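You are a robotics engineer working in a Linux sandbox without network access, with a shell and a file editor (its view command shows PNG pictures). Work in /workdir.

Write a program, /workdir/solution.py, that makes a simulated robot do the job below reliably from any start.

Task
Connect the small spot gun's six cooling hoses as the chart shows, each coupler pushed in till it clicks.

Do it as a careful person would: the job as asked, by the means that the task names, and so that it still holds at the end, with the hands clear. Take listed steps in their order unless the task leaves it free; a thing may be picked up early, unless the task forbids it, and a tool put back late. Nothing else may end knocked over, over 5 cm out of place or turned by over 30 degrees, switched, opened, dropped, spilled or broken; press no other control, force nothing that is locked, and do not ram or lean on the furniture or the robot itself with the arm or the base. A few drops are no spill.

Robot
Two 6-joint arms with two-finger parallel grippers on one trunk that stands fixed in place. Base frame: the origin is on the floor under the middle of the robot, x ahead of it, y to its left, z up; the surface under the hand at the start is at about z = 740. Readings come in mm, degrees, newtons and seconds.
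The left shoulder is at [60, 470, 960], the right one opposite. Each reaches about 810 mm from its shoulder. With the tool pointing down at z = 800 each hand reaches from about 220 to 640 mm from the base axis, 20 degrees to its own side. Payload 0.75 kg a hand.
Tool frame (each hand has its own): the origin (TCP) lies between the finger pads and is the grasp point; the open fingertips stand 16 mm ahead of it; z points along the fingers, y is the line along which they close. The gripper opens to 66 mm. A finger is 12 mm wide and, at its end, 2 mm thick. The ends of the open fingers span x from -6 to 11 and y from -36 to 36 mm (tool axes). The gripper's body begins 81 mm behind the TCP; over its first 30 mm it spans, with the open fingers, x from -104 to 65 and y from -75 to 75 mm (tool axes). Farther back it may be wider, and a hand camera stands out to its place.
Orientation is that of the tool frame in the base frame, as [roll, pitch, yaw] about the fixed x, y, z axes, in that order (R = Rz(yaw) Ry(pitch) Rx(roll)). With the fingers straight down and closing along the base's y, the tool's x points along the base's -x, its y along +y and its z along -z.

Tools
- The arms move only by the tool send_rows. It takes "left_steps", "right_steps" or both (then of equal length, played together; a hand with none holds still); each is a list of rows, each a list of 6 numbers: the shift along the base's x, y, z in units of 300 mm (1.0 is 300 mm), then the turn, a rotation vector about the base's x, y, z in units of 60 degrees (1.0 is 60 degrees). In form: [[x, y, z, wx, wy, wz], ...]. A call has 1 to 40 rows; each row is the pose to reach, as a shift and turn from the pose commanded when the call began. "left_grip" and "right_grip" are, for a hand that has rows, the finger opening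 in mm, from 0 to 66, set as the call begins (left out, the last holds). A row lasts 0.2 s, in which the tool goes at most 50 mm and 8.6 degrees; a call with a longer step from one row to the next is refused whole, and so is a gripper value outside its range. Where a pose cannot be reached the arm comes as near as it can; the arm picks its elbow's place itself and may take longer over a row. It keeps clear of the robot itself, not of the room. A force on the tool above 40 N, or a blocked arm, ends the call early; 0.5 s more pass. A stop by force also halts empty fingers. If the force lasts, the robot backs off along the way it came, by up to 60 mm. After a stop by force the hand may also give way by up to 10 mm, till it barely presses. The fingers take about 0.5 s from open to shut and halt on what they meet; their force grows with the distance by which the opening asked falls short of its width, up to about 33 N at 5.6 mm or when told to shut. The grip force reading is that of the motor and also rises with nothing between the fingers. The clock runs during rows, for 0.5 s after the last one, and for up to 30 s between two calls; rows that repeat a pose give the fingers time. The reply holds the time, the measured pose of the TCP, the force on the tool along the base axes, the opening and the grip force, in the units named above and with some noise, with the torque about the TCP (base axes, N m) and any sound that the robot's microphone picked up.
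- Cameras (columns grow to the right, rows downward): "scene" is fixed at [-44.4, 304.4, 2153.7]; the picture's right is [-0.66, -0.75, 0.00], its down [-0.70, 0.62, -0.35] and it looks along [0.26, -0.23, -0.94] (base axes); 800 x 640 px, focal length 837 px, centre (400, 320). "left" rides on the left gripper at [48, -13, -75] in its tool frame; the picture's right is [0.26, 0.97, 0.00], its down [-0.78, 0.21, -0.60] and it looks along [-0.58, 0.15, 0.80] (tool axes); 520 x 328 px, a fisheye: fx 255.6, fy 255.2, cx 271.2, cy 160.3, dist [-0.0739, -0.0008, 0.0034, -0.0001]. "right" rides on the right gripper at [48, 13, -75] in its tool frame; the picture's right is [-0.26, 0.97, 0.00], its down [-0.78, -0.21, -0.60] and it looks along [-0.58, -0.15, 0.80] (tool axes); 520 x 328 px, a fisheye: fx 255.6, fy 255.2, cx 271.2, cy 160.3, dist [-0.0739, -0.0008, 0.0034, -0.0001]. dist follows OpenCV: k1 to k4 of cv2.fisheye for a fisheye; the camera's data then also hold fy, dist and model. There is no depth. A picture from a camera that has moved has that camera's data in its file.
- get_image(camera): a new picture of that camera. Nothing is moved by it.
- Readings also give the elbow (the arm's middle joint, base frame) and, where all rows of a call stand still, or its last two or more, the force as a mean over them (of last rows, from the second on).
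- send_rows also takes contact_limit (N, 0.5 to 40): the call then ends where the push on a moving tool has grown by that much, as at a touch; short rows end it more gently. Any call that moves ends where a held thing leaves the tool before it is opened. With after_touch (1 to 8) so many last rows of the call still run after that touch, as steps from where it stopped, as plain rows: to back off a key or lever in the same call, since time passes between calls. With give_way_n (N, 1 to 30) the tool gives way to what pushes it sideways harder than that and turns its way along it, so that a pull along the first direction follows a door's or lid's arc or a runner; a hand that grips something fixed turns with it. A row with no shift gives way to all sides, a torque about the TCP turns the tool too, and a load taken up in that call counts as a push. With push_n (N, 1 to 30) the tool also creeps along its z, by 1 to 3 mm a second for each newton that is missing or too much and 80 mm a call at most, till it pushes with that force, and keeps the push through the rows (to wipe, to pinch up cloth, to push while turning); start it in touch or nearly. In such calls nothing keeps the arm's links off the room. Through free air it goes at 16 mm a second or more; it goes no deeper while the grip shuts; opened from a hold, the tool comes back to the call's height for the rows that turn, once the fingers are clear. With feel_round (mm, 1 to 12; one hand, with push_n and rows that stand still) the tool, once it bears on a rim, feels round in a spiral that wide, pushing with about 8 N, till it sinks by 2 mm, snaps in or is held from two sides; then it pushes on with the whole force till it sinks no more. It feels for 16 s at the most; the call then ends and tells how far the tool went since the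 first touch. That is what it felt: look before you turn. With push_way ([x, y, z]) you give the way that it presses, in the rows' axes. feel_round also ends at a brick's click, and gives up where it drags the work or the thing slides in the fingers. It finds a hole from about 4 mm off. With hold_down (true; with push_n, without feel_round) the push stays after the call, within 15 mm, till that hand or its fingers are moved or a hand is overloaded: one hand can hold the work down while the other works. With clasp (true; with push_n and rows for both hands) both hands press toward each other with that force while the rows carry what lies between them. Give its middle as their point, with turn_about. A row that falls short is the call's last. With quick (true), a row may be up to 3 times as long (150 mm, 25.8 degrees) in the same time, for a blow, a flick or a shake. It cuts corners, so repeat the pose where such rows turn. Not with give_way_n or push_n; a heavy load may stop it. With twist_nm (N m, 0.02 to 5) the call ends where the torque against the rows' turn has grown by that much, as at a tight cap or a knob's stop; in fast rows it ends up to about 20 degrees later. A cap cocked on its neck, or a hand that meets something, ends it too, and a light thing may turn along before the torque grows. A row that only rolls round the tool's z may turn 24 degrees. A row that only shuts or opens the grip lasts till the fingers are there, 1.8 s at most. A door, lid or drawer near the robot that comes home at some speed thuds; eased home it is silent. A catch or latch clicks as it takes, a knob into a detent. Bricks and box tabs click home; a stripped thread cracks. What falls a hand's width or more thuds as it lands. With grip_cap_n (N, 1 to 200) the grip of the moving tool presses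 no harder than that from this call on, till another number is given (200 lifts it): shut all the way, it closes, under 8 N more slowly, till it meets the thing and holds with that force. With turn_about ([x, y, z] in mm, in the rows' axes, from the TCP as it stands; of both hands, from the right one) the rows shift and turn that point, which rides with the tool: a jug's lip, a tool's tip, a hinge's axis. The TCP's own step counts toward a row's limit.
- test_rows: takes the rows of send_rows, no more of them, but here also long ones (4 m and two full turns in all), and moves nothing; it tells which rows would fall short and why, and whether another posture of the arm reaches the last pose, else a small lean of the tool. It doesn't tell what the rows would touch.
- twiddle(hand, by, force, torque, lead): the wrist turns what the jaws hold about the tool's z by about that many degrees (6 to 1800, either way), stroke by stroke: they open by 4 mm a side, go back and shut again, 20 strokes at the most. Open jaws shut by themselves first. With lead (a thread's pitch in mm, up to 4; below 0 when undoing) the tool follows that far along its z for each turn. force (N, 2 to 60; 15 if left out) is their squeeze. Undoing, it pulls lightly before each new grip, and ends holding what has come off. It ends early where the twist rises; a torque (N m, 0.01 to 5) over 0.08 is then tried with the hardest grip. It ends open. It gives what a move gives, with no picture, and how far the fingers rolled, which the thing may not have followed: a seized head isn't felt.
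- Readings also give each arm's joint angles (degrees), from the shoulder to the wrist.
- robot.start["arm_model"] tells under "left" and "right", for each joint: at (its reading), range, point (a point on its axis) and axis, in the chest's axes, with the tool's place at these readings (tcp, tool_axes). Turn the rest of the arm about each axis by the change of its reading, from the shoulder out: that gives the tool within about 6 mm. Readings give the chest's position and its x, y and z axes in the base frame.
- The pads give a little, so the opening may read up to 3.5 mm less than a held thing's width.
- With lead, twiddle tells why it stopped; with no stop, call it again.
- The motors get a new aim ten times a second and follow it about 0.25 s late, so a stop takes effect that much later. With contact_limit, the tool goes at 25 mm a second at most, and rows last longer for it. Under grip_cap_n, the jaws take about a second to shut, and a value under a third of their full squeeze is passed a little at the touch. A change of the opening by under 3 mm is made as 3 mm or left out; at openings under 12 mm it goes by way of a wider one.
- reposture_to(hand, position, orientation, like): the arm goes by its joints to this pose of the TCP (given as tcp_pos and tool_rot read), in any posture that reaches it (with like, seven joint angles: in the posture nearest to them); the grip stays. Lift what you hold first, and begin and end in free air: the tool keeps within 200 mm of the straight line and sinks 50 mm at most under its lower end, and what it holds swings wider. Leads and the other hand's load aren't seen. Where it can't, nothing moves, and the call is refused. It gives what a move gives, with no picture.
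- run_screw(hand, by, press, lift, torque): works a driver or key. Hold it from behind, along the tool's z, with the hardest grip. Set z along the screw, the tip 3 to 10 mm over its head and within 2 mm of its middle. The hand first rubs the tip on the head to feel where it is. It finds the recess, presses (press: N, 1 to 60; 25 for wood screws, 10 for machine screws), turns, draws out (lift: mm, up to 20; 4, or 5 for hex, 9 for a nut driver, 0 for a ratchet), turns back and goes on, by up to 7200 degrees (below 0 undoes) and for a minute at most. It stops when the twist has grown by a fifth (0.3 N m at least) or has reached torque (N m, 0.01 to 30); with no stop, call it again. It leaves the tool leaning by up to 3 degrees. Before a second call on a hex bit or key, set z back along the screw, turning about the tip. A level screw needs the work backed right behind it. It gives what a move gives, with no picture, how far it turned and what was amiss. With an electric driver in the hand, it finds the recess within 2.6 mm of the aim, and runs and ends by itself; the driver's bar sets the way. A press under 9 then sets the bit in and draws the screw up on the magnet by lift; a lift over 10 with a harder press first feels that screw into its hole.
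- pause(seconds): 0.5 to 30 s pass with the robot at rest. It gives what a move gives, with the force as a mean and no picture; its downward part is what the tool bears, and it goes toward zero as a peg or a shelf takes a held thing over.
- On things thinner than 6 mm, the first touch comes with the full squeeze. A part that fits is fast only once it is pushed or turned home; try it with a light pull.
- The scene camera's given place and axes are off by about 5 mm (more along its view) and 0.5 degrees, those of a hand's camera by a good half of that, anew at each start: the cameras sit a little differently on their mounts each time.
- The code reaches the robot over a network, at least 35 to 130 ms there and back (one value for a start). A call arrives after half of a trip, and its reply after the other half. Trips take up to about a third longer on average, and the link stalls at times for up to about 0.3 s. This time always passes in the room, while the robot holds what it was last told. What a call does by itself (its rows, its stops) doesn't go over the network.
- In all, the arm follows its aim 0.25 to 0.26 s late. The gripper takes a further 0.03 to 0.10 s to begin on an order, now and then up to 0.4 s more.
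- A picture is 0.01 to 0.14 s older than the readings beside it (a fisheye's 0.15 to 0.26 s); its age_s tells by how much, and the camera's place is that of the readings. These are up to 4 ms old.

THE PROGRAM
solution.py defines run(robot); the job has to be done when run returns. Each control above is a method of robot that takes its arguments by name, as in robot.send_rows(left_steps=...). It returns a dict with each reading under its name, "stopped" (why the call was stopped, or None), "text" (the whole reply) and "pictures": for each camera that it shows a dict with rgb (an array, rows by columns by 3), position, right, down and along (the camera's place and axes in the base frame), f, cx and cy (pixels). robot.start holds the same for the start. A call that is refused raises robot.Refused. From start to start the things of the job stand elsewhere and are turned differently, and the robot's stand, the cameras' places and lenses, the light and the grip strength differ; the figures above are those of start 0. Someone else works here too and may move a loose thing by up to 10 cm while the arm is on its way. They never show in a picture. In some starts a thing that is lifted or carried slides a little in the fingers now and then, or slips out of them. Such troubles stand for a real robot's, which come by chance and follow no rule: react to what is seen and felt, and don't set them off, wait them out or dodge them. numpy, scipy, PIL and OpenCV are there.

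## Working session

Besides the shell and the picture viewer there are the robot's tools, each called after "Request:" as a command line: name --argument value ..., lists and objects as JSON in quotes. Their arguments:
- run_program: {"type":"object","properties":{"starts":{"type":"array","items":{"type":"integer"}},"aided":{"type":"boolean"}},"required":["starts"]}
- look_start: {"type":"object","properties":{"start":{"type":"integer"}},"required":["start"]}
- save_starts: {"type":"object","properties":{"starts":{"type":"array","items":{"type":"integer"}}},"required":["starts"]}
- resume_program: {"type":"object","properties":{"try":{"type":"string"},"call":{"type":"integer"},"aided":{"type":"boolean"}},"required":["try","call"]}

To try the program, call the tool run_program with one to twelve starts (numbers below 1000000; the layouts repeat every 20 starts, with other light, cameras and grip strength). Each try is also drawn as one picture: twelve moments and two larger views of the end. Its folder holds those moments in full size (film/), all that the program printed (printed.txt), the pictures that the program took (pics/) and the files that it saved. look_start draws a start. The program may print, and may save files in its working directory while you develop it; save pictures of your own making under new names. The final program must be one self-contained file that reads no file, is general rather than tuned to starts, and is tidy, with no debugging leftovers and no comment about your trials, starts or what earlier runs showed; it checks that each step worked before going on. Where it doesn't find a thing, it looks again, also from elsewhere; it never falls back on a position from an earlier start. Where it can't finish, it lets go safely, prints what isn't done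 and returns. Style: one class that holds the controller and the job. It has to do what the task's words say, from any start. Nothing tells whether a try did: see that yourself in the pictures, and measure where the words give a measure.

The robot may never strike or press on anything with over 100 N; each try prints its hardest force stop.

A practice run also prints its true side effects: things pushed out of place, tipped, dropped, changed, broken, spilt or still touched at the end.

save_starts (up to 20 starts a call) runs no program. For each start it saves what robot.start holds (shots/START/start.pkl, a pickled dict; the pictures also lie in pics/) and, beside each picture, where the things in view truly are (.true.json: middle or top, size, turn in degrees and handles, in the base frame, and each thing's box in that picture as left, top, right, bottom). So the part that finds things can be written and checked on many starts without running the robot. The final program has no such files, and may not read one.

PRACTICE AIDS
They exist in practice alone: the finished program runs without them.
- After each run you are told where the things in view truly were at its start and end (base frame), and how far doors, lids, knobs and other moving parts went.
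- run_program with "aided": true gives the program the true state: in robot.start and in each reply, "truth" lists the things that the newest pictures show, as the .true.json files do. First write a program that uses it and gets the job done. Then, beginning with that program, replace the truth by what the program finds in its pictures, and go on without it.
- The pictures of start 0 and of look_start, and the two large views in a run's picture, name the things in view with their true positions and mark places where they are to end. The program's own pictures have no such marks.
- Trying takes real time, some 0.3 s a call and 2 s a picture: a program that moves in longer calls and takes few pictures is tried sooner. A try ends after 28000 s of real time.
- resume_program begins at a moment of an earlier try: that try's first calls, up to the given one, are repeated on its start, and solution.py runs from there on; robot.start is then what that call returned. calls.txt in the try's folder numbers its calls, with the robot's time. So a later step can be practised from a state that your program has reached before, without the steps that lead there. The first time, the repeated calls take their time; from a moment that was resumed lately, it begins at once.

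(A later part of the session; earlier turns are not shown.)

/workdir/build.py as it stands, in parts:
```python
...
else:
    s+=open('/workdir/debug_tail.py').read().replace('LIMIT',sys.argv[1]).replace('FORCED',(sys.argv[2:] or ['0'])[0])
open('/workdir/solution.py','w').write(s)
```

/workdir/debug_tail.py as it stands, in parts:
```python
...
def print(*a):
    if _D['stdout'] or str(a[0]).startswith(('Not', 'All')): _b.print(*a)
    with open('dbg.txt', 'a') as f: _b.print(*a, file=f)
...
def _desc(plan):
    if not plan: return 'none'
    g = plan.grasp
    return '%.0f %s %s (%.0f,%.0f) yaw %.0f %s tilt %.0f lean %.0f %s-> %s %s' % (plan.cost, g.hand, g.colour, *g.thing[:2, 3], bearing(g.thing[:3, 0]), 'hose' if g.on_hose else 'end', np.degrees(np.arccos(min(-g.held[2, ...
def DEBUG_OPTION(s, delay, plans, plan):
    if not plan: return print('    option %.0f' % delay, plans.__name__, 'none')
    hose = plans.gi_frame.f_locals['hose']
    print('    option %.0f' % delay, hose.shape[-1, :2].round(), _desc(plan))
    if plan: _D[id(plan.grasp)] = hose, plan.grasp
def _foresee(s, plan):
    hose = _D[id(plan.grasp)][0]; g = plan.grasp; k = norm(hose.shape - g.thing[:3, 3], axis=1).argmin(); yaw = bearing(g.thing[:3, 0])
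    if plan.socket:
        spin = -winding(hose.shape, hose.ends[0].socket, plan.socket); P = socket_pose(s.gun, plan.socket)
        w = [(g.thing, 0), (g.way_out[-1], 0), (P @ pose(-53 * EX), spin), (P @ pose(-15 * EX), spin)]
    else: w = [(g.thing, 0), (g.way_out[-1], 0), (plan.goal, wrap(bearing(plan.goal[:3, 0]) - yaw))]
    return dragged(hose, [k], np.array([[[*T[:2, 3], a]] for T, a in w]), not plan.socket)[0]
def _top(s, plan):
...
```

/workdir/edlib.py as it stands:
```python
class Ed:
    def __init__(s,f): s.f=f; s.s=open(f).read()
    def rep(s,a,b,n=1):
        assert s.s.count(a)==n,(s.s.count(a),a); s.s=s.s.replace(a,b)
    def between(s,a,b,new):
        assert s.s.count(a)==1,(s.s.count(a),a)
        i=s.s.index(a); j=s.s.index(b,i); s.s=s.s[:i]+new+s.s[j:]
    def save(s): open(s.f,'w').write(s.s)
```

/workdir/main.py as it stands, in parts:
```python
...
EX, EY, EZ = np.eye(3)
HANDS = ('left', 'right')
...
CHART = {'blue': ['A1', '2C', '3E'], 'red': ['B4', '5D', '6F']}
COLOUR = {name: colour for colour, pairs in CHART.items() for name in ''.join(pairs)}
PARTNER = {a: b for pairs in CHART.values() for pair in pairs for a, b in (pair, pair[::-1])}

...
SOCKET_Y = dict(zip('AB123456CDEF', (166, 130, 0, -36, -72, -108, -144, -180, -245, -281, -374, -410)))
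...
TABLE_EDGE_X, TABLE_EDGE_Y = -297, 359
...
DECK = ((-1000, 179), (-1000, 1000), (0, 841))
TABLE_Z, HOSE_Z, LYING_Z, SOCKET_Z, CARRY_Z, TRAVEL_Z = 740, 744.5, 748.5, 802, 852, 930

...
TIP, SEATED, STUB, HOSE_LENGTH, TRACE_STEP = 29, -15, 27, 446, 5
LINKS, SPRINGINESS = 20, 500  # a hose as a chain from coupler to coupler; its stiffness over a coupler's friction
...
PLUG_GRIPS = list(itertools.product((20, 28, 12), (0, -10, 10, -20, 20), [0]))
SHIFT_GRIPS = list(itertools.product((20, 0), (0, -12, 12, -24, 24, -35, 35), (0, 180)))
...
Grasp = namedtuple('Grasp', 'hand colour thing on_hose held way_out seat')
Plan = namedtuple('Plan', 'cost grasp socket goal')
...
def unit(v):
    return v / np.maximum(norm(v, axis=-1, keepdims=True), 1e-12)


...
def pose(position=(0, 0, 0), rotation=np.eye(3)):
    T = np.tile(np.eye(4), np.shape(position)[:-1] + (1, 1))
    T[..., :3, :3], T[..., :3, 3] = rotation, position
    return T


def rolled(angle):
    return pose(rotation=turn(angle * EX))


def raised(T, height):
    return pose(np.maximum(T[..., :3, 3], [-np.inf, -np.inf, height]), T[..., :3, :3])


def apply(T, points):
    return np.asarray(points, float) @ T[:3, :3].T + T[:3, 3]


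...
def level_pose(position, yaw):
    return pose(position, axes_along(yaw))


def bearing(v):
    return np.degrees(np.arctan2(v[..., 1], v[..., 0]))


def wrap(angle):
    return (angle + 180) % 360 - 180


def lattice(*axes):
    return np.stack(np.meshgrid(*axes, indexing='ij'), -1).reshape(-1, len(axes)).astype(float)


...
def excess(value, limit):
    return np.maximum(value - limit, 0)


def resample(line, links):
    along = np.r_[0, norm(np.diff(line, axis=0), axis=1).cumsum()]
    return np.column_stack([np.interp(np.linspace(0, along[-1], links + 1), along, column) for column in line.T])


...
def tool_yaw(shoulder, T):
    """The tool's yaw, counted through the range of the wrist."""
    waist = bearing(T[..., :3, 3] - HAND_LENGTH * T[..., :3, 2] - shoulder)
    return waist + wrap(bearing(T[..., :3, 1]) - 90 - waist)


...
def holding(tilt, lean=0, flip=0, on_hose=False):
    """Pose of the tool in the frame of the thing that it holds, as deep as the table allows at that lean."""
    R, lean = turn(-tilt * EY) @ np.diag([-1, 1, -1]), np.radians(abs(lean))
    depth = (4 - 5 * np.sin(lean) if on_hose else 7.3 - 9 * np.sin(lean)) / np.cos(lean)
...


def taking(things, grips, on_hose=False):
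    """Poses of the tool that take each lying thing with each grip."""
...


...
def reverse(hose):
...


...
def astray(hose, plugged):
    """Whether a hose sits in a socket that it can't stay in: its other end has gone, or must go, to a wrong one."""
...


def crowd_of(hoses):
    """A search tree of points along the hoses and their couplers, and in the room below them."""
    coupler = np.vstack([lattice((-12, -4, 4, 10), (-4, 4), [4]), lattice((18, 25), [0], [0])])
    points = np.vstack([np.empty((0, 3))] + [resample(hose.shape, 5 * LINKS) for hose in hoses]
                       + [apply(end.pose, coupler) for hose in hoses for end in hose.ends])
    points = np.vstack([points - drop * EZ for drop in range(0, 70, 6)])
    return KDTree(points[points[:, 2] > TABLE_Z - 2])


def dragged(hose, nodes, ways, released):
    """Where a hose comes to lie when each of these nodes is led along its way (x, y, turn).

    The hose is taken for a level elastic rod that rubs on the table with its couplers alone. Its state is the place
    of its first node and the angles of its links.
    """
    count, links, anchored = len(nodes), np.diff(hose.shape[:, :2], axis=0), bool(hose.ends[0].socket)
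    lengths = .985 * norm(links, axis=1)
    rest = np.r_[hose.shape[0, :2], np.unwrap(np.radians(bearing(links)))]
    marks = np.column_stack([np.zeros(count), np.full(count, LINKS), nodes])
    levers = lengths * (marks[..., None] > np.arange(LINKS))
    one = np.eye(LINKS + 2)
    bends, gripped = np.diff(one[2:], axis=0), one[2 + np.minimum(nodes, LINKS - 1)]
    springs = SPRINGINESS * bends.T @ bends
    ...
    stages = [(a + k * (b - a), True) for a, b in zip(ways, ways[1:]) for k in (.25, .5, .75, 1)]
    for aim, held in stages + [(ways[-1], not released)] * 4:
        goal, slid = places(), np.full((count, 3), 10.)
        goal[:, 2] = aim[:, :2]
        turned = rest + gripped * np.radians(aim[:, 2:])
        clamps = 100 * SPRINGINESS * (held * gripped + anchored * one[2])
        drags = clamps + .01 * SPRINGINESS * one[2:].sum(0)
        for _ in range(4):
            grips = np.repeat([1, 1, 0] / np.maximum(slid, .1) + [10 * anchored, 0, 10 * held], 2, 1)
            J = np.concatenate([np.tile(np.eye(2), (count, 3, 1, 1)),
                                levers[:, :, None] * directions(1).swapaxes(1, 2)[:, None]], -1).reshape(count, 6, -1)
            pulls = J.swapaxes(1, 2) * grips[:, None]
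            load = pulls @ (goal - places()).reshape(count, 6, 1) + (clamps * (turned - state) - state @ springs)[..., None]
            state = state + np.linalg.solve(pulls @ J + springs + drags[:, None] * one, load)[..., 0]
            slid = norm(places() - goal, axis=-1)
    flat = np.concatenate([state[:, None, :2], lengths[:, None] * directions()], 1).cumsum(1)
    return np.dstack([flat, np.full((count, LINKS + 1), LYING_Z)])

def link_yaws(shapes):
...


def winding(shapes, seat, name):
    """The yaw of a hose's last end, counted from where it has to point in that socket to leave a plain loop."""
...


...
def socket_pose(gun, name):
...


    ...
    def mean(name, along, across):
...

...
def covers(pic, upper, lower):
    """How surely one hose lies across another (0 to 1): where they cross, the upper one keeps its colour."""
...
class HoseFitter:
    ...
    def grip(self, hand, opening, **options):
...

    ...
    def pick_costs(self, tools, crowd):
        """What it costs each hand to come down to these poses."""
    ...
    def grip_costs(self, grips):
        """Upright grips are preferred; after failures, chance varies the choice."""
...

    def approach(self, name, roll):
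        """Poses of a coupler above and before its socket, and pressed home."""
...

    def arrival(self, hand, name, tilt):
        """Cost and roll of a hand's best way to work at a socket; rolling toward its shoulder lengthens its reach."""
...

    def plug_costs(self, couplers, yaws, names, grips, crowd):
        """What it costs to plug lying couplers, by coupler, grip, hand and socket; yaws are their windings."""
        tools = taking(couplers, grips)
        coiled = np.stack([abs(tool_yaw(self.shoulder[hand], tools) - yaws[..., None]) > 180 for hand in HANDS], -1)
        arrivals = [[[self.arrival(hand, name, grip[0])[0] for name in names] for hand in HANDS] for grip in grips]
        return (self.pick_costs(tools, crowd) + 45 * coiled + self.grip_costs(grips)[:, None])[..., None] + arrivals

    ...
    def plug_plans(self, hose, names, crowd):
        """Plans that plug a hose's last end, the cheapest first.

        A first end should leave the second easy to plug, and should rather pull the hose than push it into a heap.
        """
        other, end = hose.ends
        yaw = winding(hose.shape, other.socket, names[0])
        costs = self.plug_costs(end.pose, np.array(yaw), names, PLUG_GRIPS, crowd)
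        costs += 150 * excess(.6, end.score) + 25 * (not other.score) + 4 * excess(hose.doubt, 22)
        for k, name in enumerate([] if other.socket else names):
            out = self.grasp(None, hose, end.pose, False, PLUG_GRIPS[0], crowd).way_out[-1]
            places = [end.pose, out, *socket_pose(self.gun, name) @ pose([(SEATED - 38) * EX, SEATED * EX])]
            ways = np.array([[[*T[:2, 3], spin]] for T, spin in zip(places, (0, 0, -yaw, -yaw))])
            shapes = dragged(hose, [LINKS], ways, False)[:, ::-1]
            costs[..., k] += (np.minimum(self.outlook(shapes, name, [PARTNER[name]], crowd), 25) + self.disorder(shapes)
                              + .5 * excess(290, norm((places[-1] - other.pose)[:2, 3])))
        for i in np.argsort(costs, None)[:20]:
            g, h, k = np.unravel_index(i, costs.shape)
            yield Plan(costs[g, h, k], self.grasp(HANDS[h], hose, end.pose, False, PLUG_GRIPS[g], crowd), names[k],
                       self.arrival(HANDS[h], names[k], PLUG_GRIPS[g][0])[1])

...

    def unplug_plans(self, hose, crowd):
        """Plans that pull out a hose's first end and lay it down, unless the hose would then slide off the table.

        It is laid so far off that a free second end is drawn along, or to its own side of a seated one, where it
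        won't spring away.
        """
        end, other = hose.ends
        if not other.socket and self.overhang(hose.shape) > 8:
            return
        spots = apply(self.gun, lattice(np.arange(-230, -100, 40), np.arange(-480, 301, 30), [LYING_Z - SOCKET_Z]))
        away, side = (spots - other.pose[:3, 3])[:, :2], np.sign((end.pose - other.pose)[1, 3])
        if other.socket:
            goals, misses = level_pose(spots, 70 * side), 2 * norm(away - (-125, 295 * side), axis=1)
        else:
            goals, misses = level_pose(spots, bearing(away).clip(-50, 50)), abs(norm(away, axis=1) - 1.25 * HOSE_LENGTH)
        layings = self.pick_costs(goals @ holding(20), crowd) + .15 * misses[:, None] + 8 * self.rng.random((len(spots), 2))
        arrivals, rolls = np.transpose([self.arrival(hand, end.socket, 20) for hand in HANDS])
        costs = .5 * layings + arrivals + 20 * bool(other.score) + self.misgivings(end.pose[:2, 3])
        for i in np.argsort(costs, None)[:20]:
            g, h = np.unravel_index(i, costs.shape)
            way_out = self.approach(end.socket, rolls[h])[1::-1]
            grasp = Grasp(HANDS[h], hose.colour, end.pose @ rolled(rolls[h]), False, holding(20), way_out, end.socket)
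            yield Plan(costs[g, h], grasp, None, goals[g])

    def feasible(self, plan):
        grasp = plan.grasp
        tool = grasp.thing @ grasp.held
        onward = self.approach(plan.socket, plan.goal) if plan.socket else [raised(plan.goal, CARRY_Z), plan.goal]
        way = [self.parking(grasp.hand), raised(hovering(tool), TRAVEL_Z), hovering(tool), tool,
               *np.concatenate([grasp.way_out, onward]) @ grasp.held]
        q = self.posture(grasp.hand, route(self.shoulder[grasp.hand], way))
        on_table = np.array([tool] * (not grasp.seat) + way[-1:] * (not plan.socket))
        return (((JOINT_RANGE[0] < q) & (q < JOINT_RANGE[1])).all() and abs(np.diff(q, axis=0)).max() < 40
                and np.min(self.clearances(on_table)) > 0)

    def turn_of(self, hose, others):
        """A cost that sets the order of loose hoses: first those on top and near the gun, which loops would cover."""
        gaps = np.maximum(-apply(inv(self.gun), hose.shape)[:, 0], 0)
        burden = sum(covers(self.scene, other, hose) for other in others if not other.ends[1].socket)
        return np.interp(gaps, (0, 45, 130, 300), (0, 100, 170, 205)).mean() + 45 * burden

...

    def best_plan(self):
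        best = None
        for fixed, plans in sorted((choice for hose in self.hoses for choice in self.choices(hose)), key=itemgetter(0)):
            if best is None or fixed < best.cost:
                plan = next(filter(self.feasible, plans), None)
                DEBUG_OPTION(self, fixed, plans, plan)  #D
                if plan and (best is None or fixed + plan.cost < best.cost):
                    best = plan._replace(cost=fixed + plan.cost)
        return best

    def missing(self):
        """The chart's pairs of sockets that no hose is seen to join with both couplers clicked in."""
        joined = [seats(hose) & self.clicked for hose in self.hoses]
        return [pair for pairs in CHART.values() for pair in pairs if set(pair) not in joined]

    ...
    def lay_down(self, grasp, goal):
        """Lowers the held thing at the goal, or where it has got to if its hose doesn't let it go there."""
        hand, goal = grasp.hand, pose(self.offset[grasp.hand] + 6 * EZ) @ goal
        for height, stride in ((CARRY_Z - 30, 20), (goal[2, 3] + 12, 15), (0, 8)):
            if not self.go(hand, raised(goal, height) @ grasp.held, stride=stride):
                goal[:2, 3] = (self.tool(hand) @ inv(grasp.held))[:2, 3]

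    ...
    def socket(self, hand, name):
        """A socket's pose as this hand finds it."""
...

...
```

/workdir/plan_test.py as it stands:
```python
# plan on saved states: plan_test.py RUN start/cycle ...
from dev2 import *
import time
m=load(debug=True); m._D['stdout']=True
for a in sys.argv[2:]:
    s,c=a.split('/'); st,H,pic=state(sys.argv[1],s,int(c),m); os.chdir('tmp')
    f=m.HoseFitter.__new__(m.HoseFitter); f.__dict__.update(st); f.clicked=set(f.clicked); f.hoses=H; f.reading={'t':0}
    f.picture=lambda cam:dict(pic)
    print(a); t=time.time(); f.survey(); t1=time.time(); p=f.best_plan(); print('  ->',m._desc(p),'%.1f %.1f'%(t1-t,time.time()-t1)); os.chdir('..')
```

```bash
cd /workdir && cp main.py main_024.py && python3 - <<'EOF'
from edlib import Ed
e=Ed('main.py')
e.rep('''def crowd_of(hoses):''','''def loop_depth(pair, points):
    """How deep points of the gun's frame lie within the loop that a hose makes between a pair of sockets."""
    left, right = (SOCKET_Y[name] for name in pair)
    aside = abs(2 * points[..., 1] - left - right) / (left - right + 20)
    return points[..., 0] + 278 - .3 * (left - right) - 100 * aside ** 3


def crowd_of(hoses):''')
e.rep('''def dragged(hose, nodes, ways, released):
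    """Where a hose comes to lie when each of these nodes is led along its way (x, y, turn).

    The hose is taken for a level elastic rod that rubs on the table with its couplers alone. Its state is the place
    of its first node and the angles of its links.
    """''','''def dragged(hose, nodes, ways, released, aloft=False):
    """Where a hose comes to lie when each of these nodes is led along its way (x, y, turn).

    The hose is taken for a level elastic rod that rubs on the table with its couplers alone, unless it is held
    aloft. Its state is the place of its first node and the angles of its links.
    """''')
e.rep('''            grips = np.repeat([1, 1, 0] / np.maximum(slid, .1) + [10 * anchored, 0, 10 * held], 2, 1)
''','''            grips = np.repeat([1, not (aloft and held), 0] / np.maximum(slid, .1) + [10 * anchored, 0, 10 * held], 2, 1)
''')
e.rep('''TABLE_Z, HOSE_Z, LYING_Z, SOCKET_Z, CARRY_Z, TRAVEL_Z = 740, 744.5, 748.5, 802, 852, 930''',
'''TABLE_Z, HOSE_Z, LYING_Z, SOCKET_Z = 740, 744.5, 748.5, 802
DRAG_Z, CARRY_Z, SWING_Z, TRAVEL_Z = 774, 852, 905, 930''')
e.rep('''COLOUR = {name''','''PAIRS = [pair for pairs in CHART.values() for pair in pairs]
COLOUR = {name''')
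e.rep('''PARTNER = {a: b for pairs in CHART.values() for pair in pairs for a, b in (pair, pair[::-1])}''','''PARTNER = {a: b for pair in PAIRS for a, b in (pair, pair[::-1])}''')
e.rep('''        return [pair for pairs in CHART.values() for pair in pairs if set(pair) not in joined]''','''        return [pair for pair in PAIRS if set(pair) not in joined]''')
e.between('''    def plug_costs(self''','''    def unplug_plans(self''','''    def plug_costs(self, couplers, yaws, name, grips, crowd):
        """What it costs to plug lying couplers into a socket, by coupler, grip and hand; yaws are their windings."""
        tools = taking(couplers, grips)
        coiled = np.stack([abs(tool_yaw(self.shoulder[hand], tools) - yaws[..., None]) > 180 for hand in HANDS], -1)
        arrivals = [[self.arrival(hand, name, grip[0])[0] for hand in HANDS] for grip in grips]
        return self.pick_costs(tools, crowd) + 45 * coiled + self.grip_costs(grips)[:, None] + arrivals

    def outlook(self, shapes, seat, name, crowd):
        """How hard the last end of each foreseen shape will be to plug, allowing for errors of foresight."""
        errors = np.array([[14, 14, 10], [-14, 14, -10], [14, -14, -10], [-14, -14, 10]])
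        yaws = winding(shapes, seat, name)[:, None] + errors[:, 2]
        couplers = level_pose(shapes[:, None, -1] + errors * [1, 1, 0], yaws)
        costs = self.plug_costs(couplers, yaws, name, [(20, lean, 0) for lean in (0, -18, 18)], crowd)
        return 25 * np.log1p(costs.min((2, 3)) / 25).mean(1)

    def overhang(self, shapes):
        """How far these shapes stray from the safe part of the table before the gun."""
        x, y, _ = np.moveaxis(apply(inv(self.gun), shapes), -1, 0)
        return excess(TABLE_EDGE_X + 20, x.min(-1)) + excess(y.max(-1), TABLE_EDGE_Y - 10) + excess(-540, y.min(-1))

    def burial(self, shapes, pairs, allowed):
        """By how much more than is allowed each point lies within the loops between these pairs of sockets."""
        points = apply(inv(self.gun), shapes)
        return reduce(np.maximum, (loop_depth(pair, points) - allowed for pair in pairs), 0 * points[..., 0])

    def disorder(self, shapes):
        """Cost of foreseen shapes that overhang, are sharply bent, or end among the finished loops."""
        finished = [pair for pair in PAIRS if set(pair) <= set(self.plugged)]
        return (.3 * self.overhang(shapes) + 15 * excess((np.radians(np.diff(link_yaws(shapes))) ** 2).sum(1), 1)
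                + .6 * np.minimum(self.burial(shapes[:, -1], finished, -15), 70))

    def grasp(self, hand, hose, thing, on_hose, grip, crowd, height=CARRY_Z):
        """How to take a thing, draw it clear of the gun and of a hose that covers its tip, and lift it."""
        covered = not on_hose and crowd.query(apply(thing, [18 * EX, TIP * EX]))[0].min() < 9
        x, back = apply(inv(self.gun), thing[:3, 3])[0], pose(-35 * covered * EX)
        leaning = thing @ rolled(grip[1])
        way_out = [leaning @ pose(10 * EZ), pose(-excess(x, -45) * EX + 12 * EZ) @ leaning @ back,
                   raised(pose(-excess(x, -70) * EX) @ thing @ back, height)]
        return Grasp(hand, hose.colour, leaning, on_hose, holding(*grip, on_hose), np.array(way_out), None)

    def plug_plans(self, hose, name, crowd):
        """Plans that plug a hose's last end into that socket, the cheapest first.

        A first end should leave the second easy to plug, and should rather pull the hose than push it into a heap.
        """
        other, end = hose.ends
        yaw = winding(hose.shape, other.socket, name)
        costs = self.plug_costs(end.pose, np.array(yaw), name, PLUG_GRIPS, crowd)
        costs += 150 * excess(.6, end.score) + 25 * (not other.score) + 4 * excess(hose.doubt, 22)
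        if not other.socket:
            out = self.grasp(None, hose, end.pose, False, PLUG_GRIPS[0], crowd).way_out[-1]
            places = [end.pose, out, *socket_pose(self.gun, name) @ pose([(SEATED - 38) * EX, SEATED * EX])]
            ways = np.array([[[*T[:2, 3], spin]] for T, spin in zip(places, (0, 0, -yaw, -yaw))])
            shapes = dragged(hose, [LINKS], ways, False)[:, ::-1]
            costs += (np.minimum(self.outlook(shapes, name, PARTNER[name], crowd), 25) + self.disorder(shapes)
                      + .5 * excess(290, norm((places[-1] - other.pose)[:2, 3])))
        for g, h in zip(*ranked(costs)):
            grasp = self.grasp(HANDS[h], hose, end.pose, False, PLUG_GRIPS[g], crowd)
            yield Plan(costs[g, h], grasp, name, self.arrival(HANDS[h], name, PLUG_GRIPS[g][0])[1])

    def moving_costs(self, tools, goals, turns, crowd):
        """What it costs each hand to go on from these poses of the tool and to lay down at the goals, after these turns."""
        spins = np.stack([tool_yaw(self.shoulder[hand], goals) - tool_yaw(self.shoulder[hand], tools) for hand in HANDS], -1)
        return .5 * self.pick_costs(goals, crowd) + 200 * (abs(spins - turns[..., None]) > 90)

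    def clearing_plans(self, hose, others, crowd):
        """Plans that draw a loose hose's last end toward the robot, out of the way of the loops to come."""
        other, end = hose.ends
        spots = apply(self.gun, lattice(np.arange(-260, -175, 10), np.arange(-520, 320, 15), [LYING_Z - SOCKET_Z]))
        side, away = np.sign((end.pose - other.pose)[1, 3]), spots - other.pose[:3, 3]
        pulls = norm(away, axis=1) * np.sign(side * away[:, 1]) - HOSE_LENGTH - 2 * STUB
        spots, away, pulls = (values[abs(pulls - 70) < 85] for values in (spots, away, pulls))
        shapes = spots[:, None] - np.linspace(HOSE_LENGTH + 2 * STUB, 0, LINKS + 1)[:, None] * unit(away)[:, None]
        before, after = (self.burial(line, PAIRS, 15).mean(-1) for line in (hose.shape, shapes))
        beside = sum((KDTree(resample(near.shape, 100)).query(shapes)[0] < 14).sum(1) * (1 + (near.colour == hose.colour))
                     for near in others)
        yaws = (bearing(away) + 90 * side) / 2
        tools = taking(end.pose, SHIFT_GRIPS)
        goals = level_pose(spots, yaws)[:, None] @ [holding(tilt, 0, flip) for tilt, _, flip in SHIFT_GRIPS]
        costs = (self.pick_costs(tools, crowd) + self.grip_costs(SHIFT_GRIPS)[:, None] + 150 * excess(.6, end.score)
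                 + 2 * self.moving_costs(tools, goals, wrap(yaws - bearing(end.pose[:3, 0]))[:, None], crowd)
                 + (1.5 * after + 200 * (after > .85 * before) + .5 * beside + .05 * abs(pulls - 15))[:, None, None])
        for i, g, h in zip(*ranked(costs)):
            grasp = self.grasp(HANDS[h], hose, end.pose, False, SHIFT_GRIPS[g], crowd)
            yield Plan(costs[i, g, h], grasp, None, level_pose(spots[i], yaws[i]))

    def shift_plans(self, hose, name, crowd, trials=1200):
        """Plans that take a hose somewhere and lay it so that its last end can be plugged, the cheapest first.

        Held between its ends, it is dragged low, so that they don't spring away; one that hangs off the table is swung.
        """
        seat, end = hose.ends[0].socket, hose.ends[1]
        places, aloft = np.r_[2:LINKS - 1, LINKS], bool(seat) and self.overhang(hose.shape[-5:]) > 25
        things = np.array([*level_pose(hose.shape[2:-2], bearing(hose.shape[3:-1] - hose.shape[1:-3])), end.pose])
        tools = np.array([*taking(things[:-1], SHIFT_GRIPS, True), taking(end.pose, SHIFT_GRIPS)])
        x, y, z = apply(inv(self.gun), things[:, :3, 3]).T
        unsure = 200 * ((x < TABLE_EDGE_X + 3) | (y > TABLE_EDGE_Y + 8) | (z > LYING_Z + 2 - SOCKET_Z))
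        unsure[-1] += 60 * (end.score < .4)
        picks = self.pick_costs(tools, crowd) + self.grip_costs(SHIFT_GRIPS)[:, None] + unsure[:, None, None]
        odds = np.exp((picks.min() - picks) / 8 + (picks.min(1, keepdims=True) - picks) / 3)
        odds[-1] *= 4
        p, g, h = np.unravel_index(self.rng.choice(odds.size, trials, p=odds.ravel() / odds.sum()), odds.shape)

        start, moves = things[p, :3, 3], self.rng.normal(size=(trials, 3)) * [70, 80, 30] * (1 + .5 * aloft)
        goal, root = start + moves * [1, 1, 0], hose.shape[0]
        moves[:, 2] += wrap(bearing(goal - root) - bearing(start - root)) * (1 + bool(seat))
        goals = level_pose(goal, bearing(things[p, :3, 0]) + moves[:, 2])
        laying = goals @ np.array([holding(tilt, 0, flip) for tilt, _, flip in SHIFT_GRIPS])[g]
        heights = np.where(places[p] == LINKS, CARRY_Z, SWING_Z if aloft else DRAG_Z)
        paths = np.linspace(start, goal, 8) * [1, 1, 0] + heights[:, None] * EZ
        taut = excess(norm(goal - root, axis=1), .9 * places[p] * HOSE_LENGTH / 18) * bool(seat)
        costs = (picks[p, g, h] + self.moving_costs(tools[p, g], laying, moves[:, 2], crowd)[np.arange(trials), h]
                 + 2 * taut + 40 * (crowd.query(paths)[0].min(0) < 14) + .03 * norm(moves, axis=1))

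        good = np.argsort(costs)[:trials // 2]
        start = start[good] * [1, 1, 0]
        ways = np.array([start, start - excess(x[p[good], None], -70) * EX, start + moves[good]])
        shapes = dragged(hose, places[p[good]], ways, True, aloft)
        moved = norm(shapes[:, -1] - hose.shape[-1], axis=1)
        costs = (costs[good] + self.outlook(shapes, seat, name, crowd) + self.disorder(shapes) + .02 * moved
                 + excess(50, moved) * (.3 + 2 * excess(.6, end.score)))
        for i, cost in zip(good[np.argsort(costs)], np.sort(costs)[:20]):
            grasp = self.grasp(HANDS[h[i]], hose, things[p[i]], places[p[i]] < LINKS, SHIFT_GRIPS[g[i]], crowd, heights[i])
            yield Plan(cost, grasp, None, goals[i])

''')
e.rep('''        for i in np.argsort(costs, None)[:20]:
            g, h = np.unravel_index(i, costs.shape)
            way_out''','''        for g, h in zip(*ranked(costs)):
            way_out''')
e.rep('''def resample(line, links):''','''def ranked(costs, count=20):
    """The indices of the least costs, the very least first."""
    return np.unravel_index(np.argsort(costs, None)[:count], costs.shape)


def resample(line, links):''')
e.between('''    def turn_of(self''','''    def best_plan(self''','''    def loose_choices(self, hose, others, crowd):
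        """What can be done with a hose that sits in no socket.

        Hoses on top and near the gun go first. No loop should be made over a loose hose: that one is cleared away.
        """
        loose = [other for other in others if not other.ends[1].socket]
        burden = 45 * sum(covers(self.scene, other, hose) for other in loose)
        delay = np.interp(-apply(inv(self.gun), hose.shape)[:, 0], (0, 45, 130, 300), (0, 100, 170, 205)).mean() + burden
        for way in (hose, reverse(hose)):
            for pair in CHART[hose.colour]:
                if not set(pair) & set(self.plugged):
                    name = pair[int(way.shape[-1, 1] < way.shape[0, 1])]
                    harm = sum(min(15 * self.burial(other.shape, [pair], 30).max(), 400) for other in loose)
                    yield delay + harm, self.plug_plans(way, name, crowd)
                    yield delay + harm + 45 + 8 * self.shifts, self.shift_plans(way, name, crowd)
            if self.burial(hose.shape, self.missing(), 30).any():
                yield 260 + burden + 15 * self.shifts, self.clearing_plans(way, others, crowd)

    def choices(self, hose):
        """What can be done with a hose, as pairs of a fixed cost and plans that are only made when they are asked for.

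        A mistake is undone first. Next comes a hose that is half done; it is taken out again if it makes no headway.
        """
        others = [other for other in self.hoses if other is not hose]
        crowd, (seat, last) = crowd_of(others), (end.socket for end in hose.ends)
        faulty = [way for way in (hose, reverse(hose))
                  if way.ends[0].socket and (astray(way, self.plugged) or way.ends[0].socket not in self.clicked)]
        if faulty:
            yield from ((-300, self.unplug_plans(way, crowd)) for way in faulty)
        elif not seat:
            yield from self.loose_choices(hose, others, crowd)
        elif not last:
            yield -100, self.plug_plans(hose, PARTNER[seat], crowd)
            yield -80 + 8 * self.shifts, self.shift_plans(hose, PARTNER[seat], crowd)
            yield 30 - 12 * (self.shifts + len(self.failures)), self.unplug_plans(hose, crowd)
        elif hose.doubt > 28 and any(COLOUR[pair[0]] == hose.colour for pair in self.missing()):
            yield 1500 - hose.doubt, self.unplug_plans(hose, crowd)

''')
e.rep('''        for height, stride in ((CARRY_Z - 30, 20), (goal[2, 3] + 12, 15), (0, 8)):''','''        for height, stride in ((grasp.way_out[-1, 2, 3], 20), (goal[2, 3] + 12, 15), (0, 8)):''')
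e.rep('''        onward = self.approach(plan.socket, plan.goal) if plan.socket else [raised(plan.goal, CARRY_Z), plan.goal]''','''        onward = self.approach(plan.socket, plan.goal) if plan.socket else [raised(plan.goal, grasp.way_out[-1, 2, 3]), plan.goal]''')
e.save()
d=Ed('debug_tail.py')
d.rep("return dragged(hose, [k], np.array([[[*T[:2, 3], a]] for T, a in w]), not plan.socket)[0]","return dragged(hose, [k], np.array([[[*T[:2, 3], a]] for T, a in w]), not plan.socket, g.way_out[-1, 2, 3] > 900)[0]")
d.rep("print('    option %.0f' % delay, hose.shape[-1, :2].round(), _desc(plan))","print('    option %.0f' % delay, plans.__name__[:5], hose.shape[-1, :2].round(), _desc(plan))")
d.save()
EOF
python3 plan_test.py 024 22/1 25/18 28/1 30/1 2>&1 | cut -c1-200
```

```text
22/1
  blue [-43, -28, -28, -27] [[((336, 325), 0.81), ((279, -170), 0.77), 11], [((250, 144), 0.74), ((277, -354), 0.7), 11], [((276, 154), 0.79), ((330, -340), 0.72), 13]]
  red [-42, -26, -25, -25] [[((445, 347), 0.9), ((336, -138), 0.87), 11], [((432, -342), 0.8), ((449, 153), 0.81), 16], [((474, -373), 0.82), ((466, 124), 0.74), 23]]
    option 260 clear [ 330. -340.] 15 right blue (330,-340) yaw -87 end tilt 20 lean 0 flip -> ~ (300,-394) yaw -89
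    option 260 clearing_plans none
    option 260 clear [ 336. -138.] 49 right red (336,-138) yaw -100 end tilt 0 lean -24 flip -> ~ (227,-94) yaw -103
    option 260 clear [445. 347.] 36 left red (445,347) yaw 74 end tilt 0 lean 0 -> ~ (233,341) yaw 96
    option 260 clear [449. 153.] 90 left red (449,153) yaw 77 end tilt 0 lean -35 flip -> ~ (234,281) yaw 99
    option 260 clear [ 432. -342.] 79 right red (432,-342) yaw -88 end tilt 0 lean 12 -> ~ (230,-454) yaw -100
    option 260 clear [466. 124.] 112 left red (466,124) yaw 92 end tilt 0 lean -35 flip -> ~ (234,236) yaw 101
    option 260 clear [ 474. -373.] 112 right red (474,-373) yaw -88 end tilt 0 lean 24 flip -> ~ (231,-484) yaw -101
  -> 275 right blue (330,-340) yaw -87 end tilt 20 lean 0 flip -> ~ (300,-394) yaw -89 3.8 0.8
25/18
  blue [-124, -1, 32, 33] [['3', 'E', 12], ['2', 'C', 13], ['1', 'A', 19]]
  red [-50, 18, 51, 105] [['F', '6', 18], ['5', 'D', 22], ['B', ((107, 114), 0.0), 39]]
    option -100 plug_plans none
    option -72 shift [107. 114.] 19 left red (321,269) yaw -172 hose tilt 0 lean -12 -> ~ (372,208) yaw -112
  -> -53 left red (321,269) yaw -172 hose tilt 0 lean -12 -> ~ (372,208) yaw -112 2.8 0.8
28/1
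  blue [-74, -56, -56, -55] [[((337, -92), 0.9), ((318, 409), 0.84), 7], [((287, -264), 0.88), ((285, 235), 0.81), 7], [((458, -256), 0.9), ((499, 242), 0.83), 11]]
  red [-61, -41, -41, -41] [[((397, 464), 0.93), ((496, -25), 0.88), 6], [((528, -88), 0.88), ((466, 404), 0.89), 16], [((430, -106), 0.92), ((528, 383), 0.83), 20]]
    option 260 clear [496. -25.] 25 left red (496,-25) yaw -76 end tilt 20 lean 12 -> ~ (294,-38) yaw -96
    option 260 clear [397. 464.] 69 left red (397,464) yaw 88 end tilt 20 lean 0 -> ~ (284,502) yaw 101
  -> 285 left red (496,-25) yaw -76 end tilt 20 lean 12 -> ~ (294,-38) yaw -96 3.1 0.2
30/1
  blue [-43, -32, -30, -29] [[((298, 398), 0.84), ((260, -104), 0.79), 12], [((240, 250), 0.84), ((248, -254), 0.73), 14], [((474, 194), 0.75), ((388, -290), 0.66), 12]]
  red [-21, -12, -5, -3] [[((434, 472), 0.9), ((445, -32), 0.82), 20], [((360, 468), 0.92), ((400, -32), 0.61), 15], [((448, 231), 0.86), ((496, -269), 0.68), 31]]
    option 260 clear [ 260. -104.] 28 right blue (260,-104) yaw -94 end tilt 0 lean -35 flip -> ~ (221,-96) yaw -94
    option 260 clear [298. 398.] 0 left blue (298,398) yaw 86 end tilt 20 lean 0 flip -> ~ (263,413) yaw 90
    option 260 clear [ 388. -290.] 103 right blue (388,-290) yaw -81 end tilt 0 lean 0 flip -> ~ (230,-321) yaw -103
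    option 260 clear [474. 194.] 83 left blue (474,194) yaw 70 end tilt 0 lean -35 flip -> ~ (222,174) yaw 100
  -> 260 left blue (298,398) yaw 86 end tilt 20 lean 0 flip -> ~ (263,413) yaw 90 3.5 0.3
```

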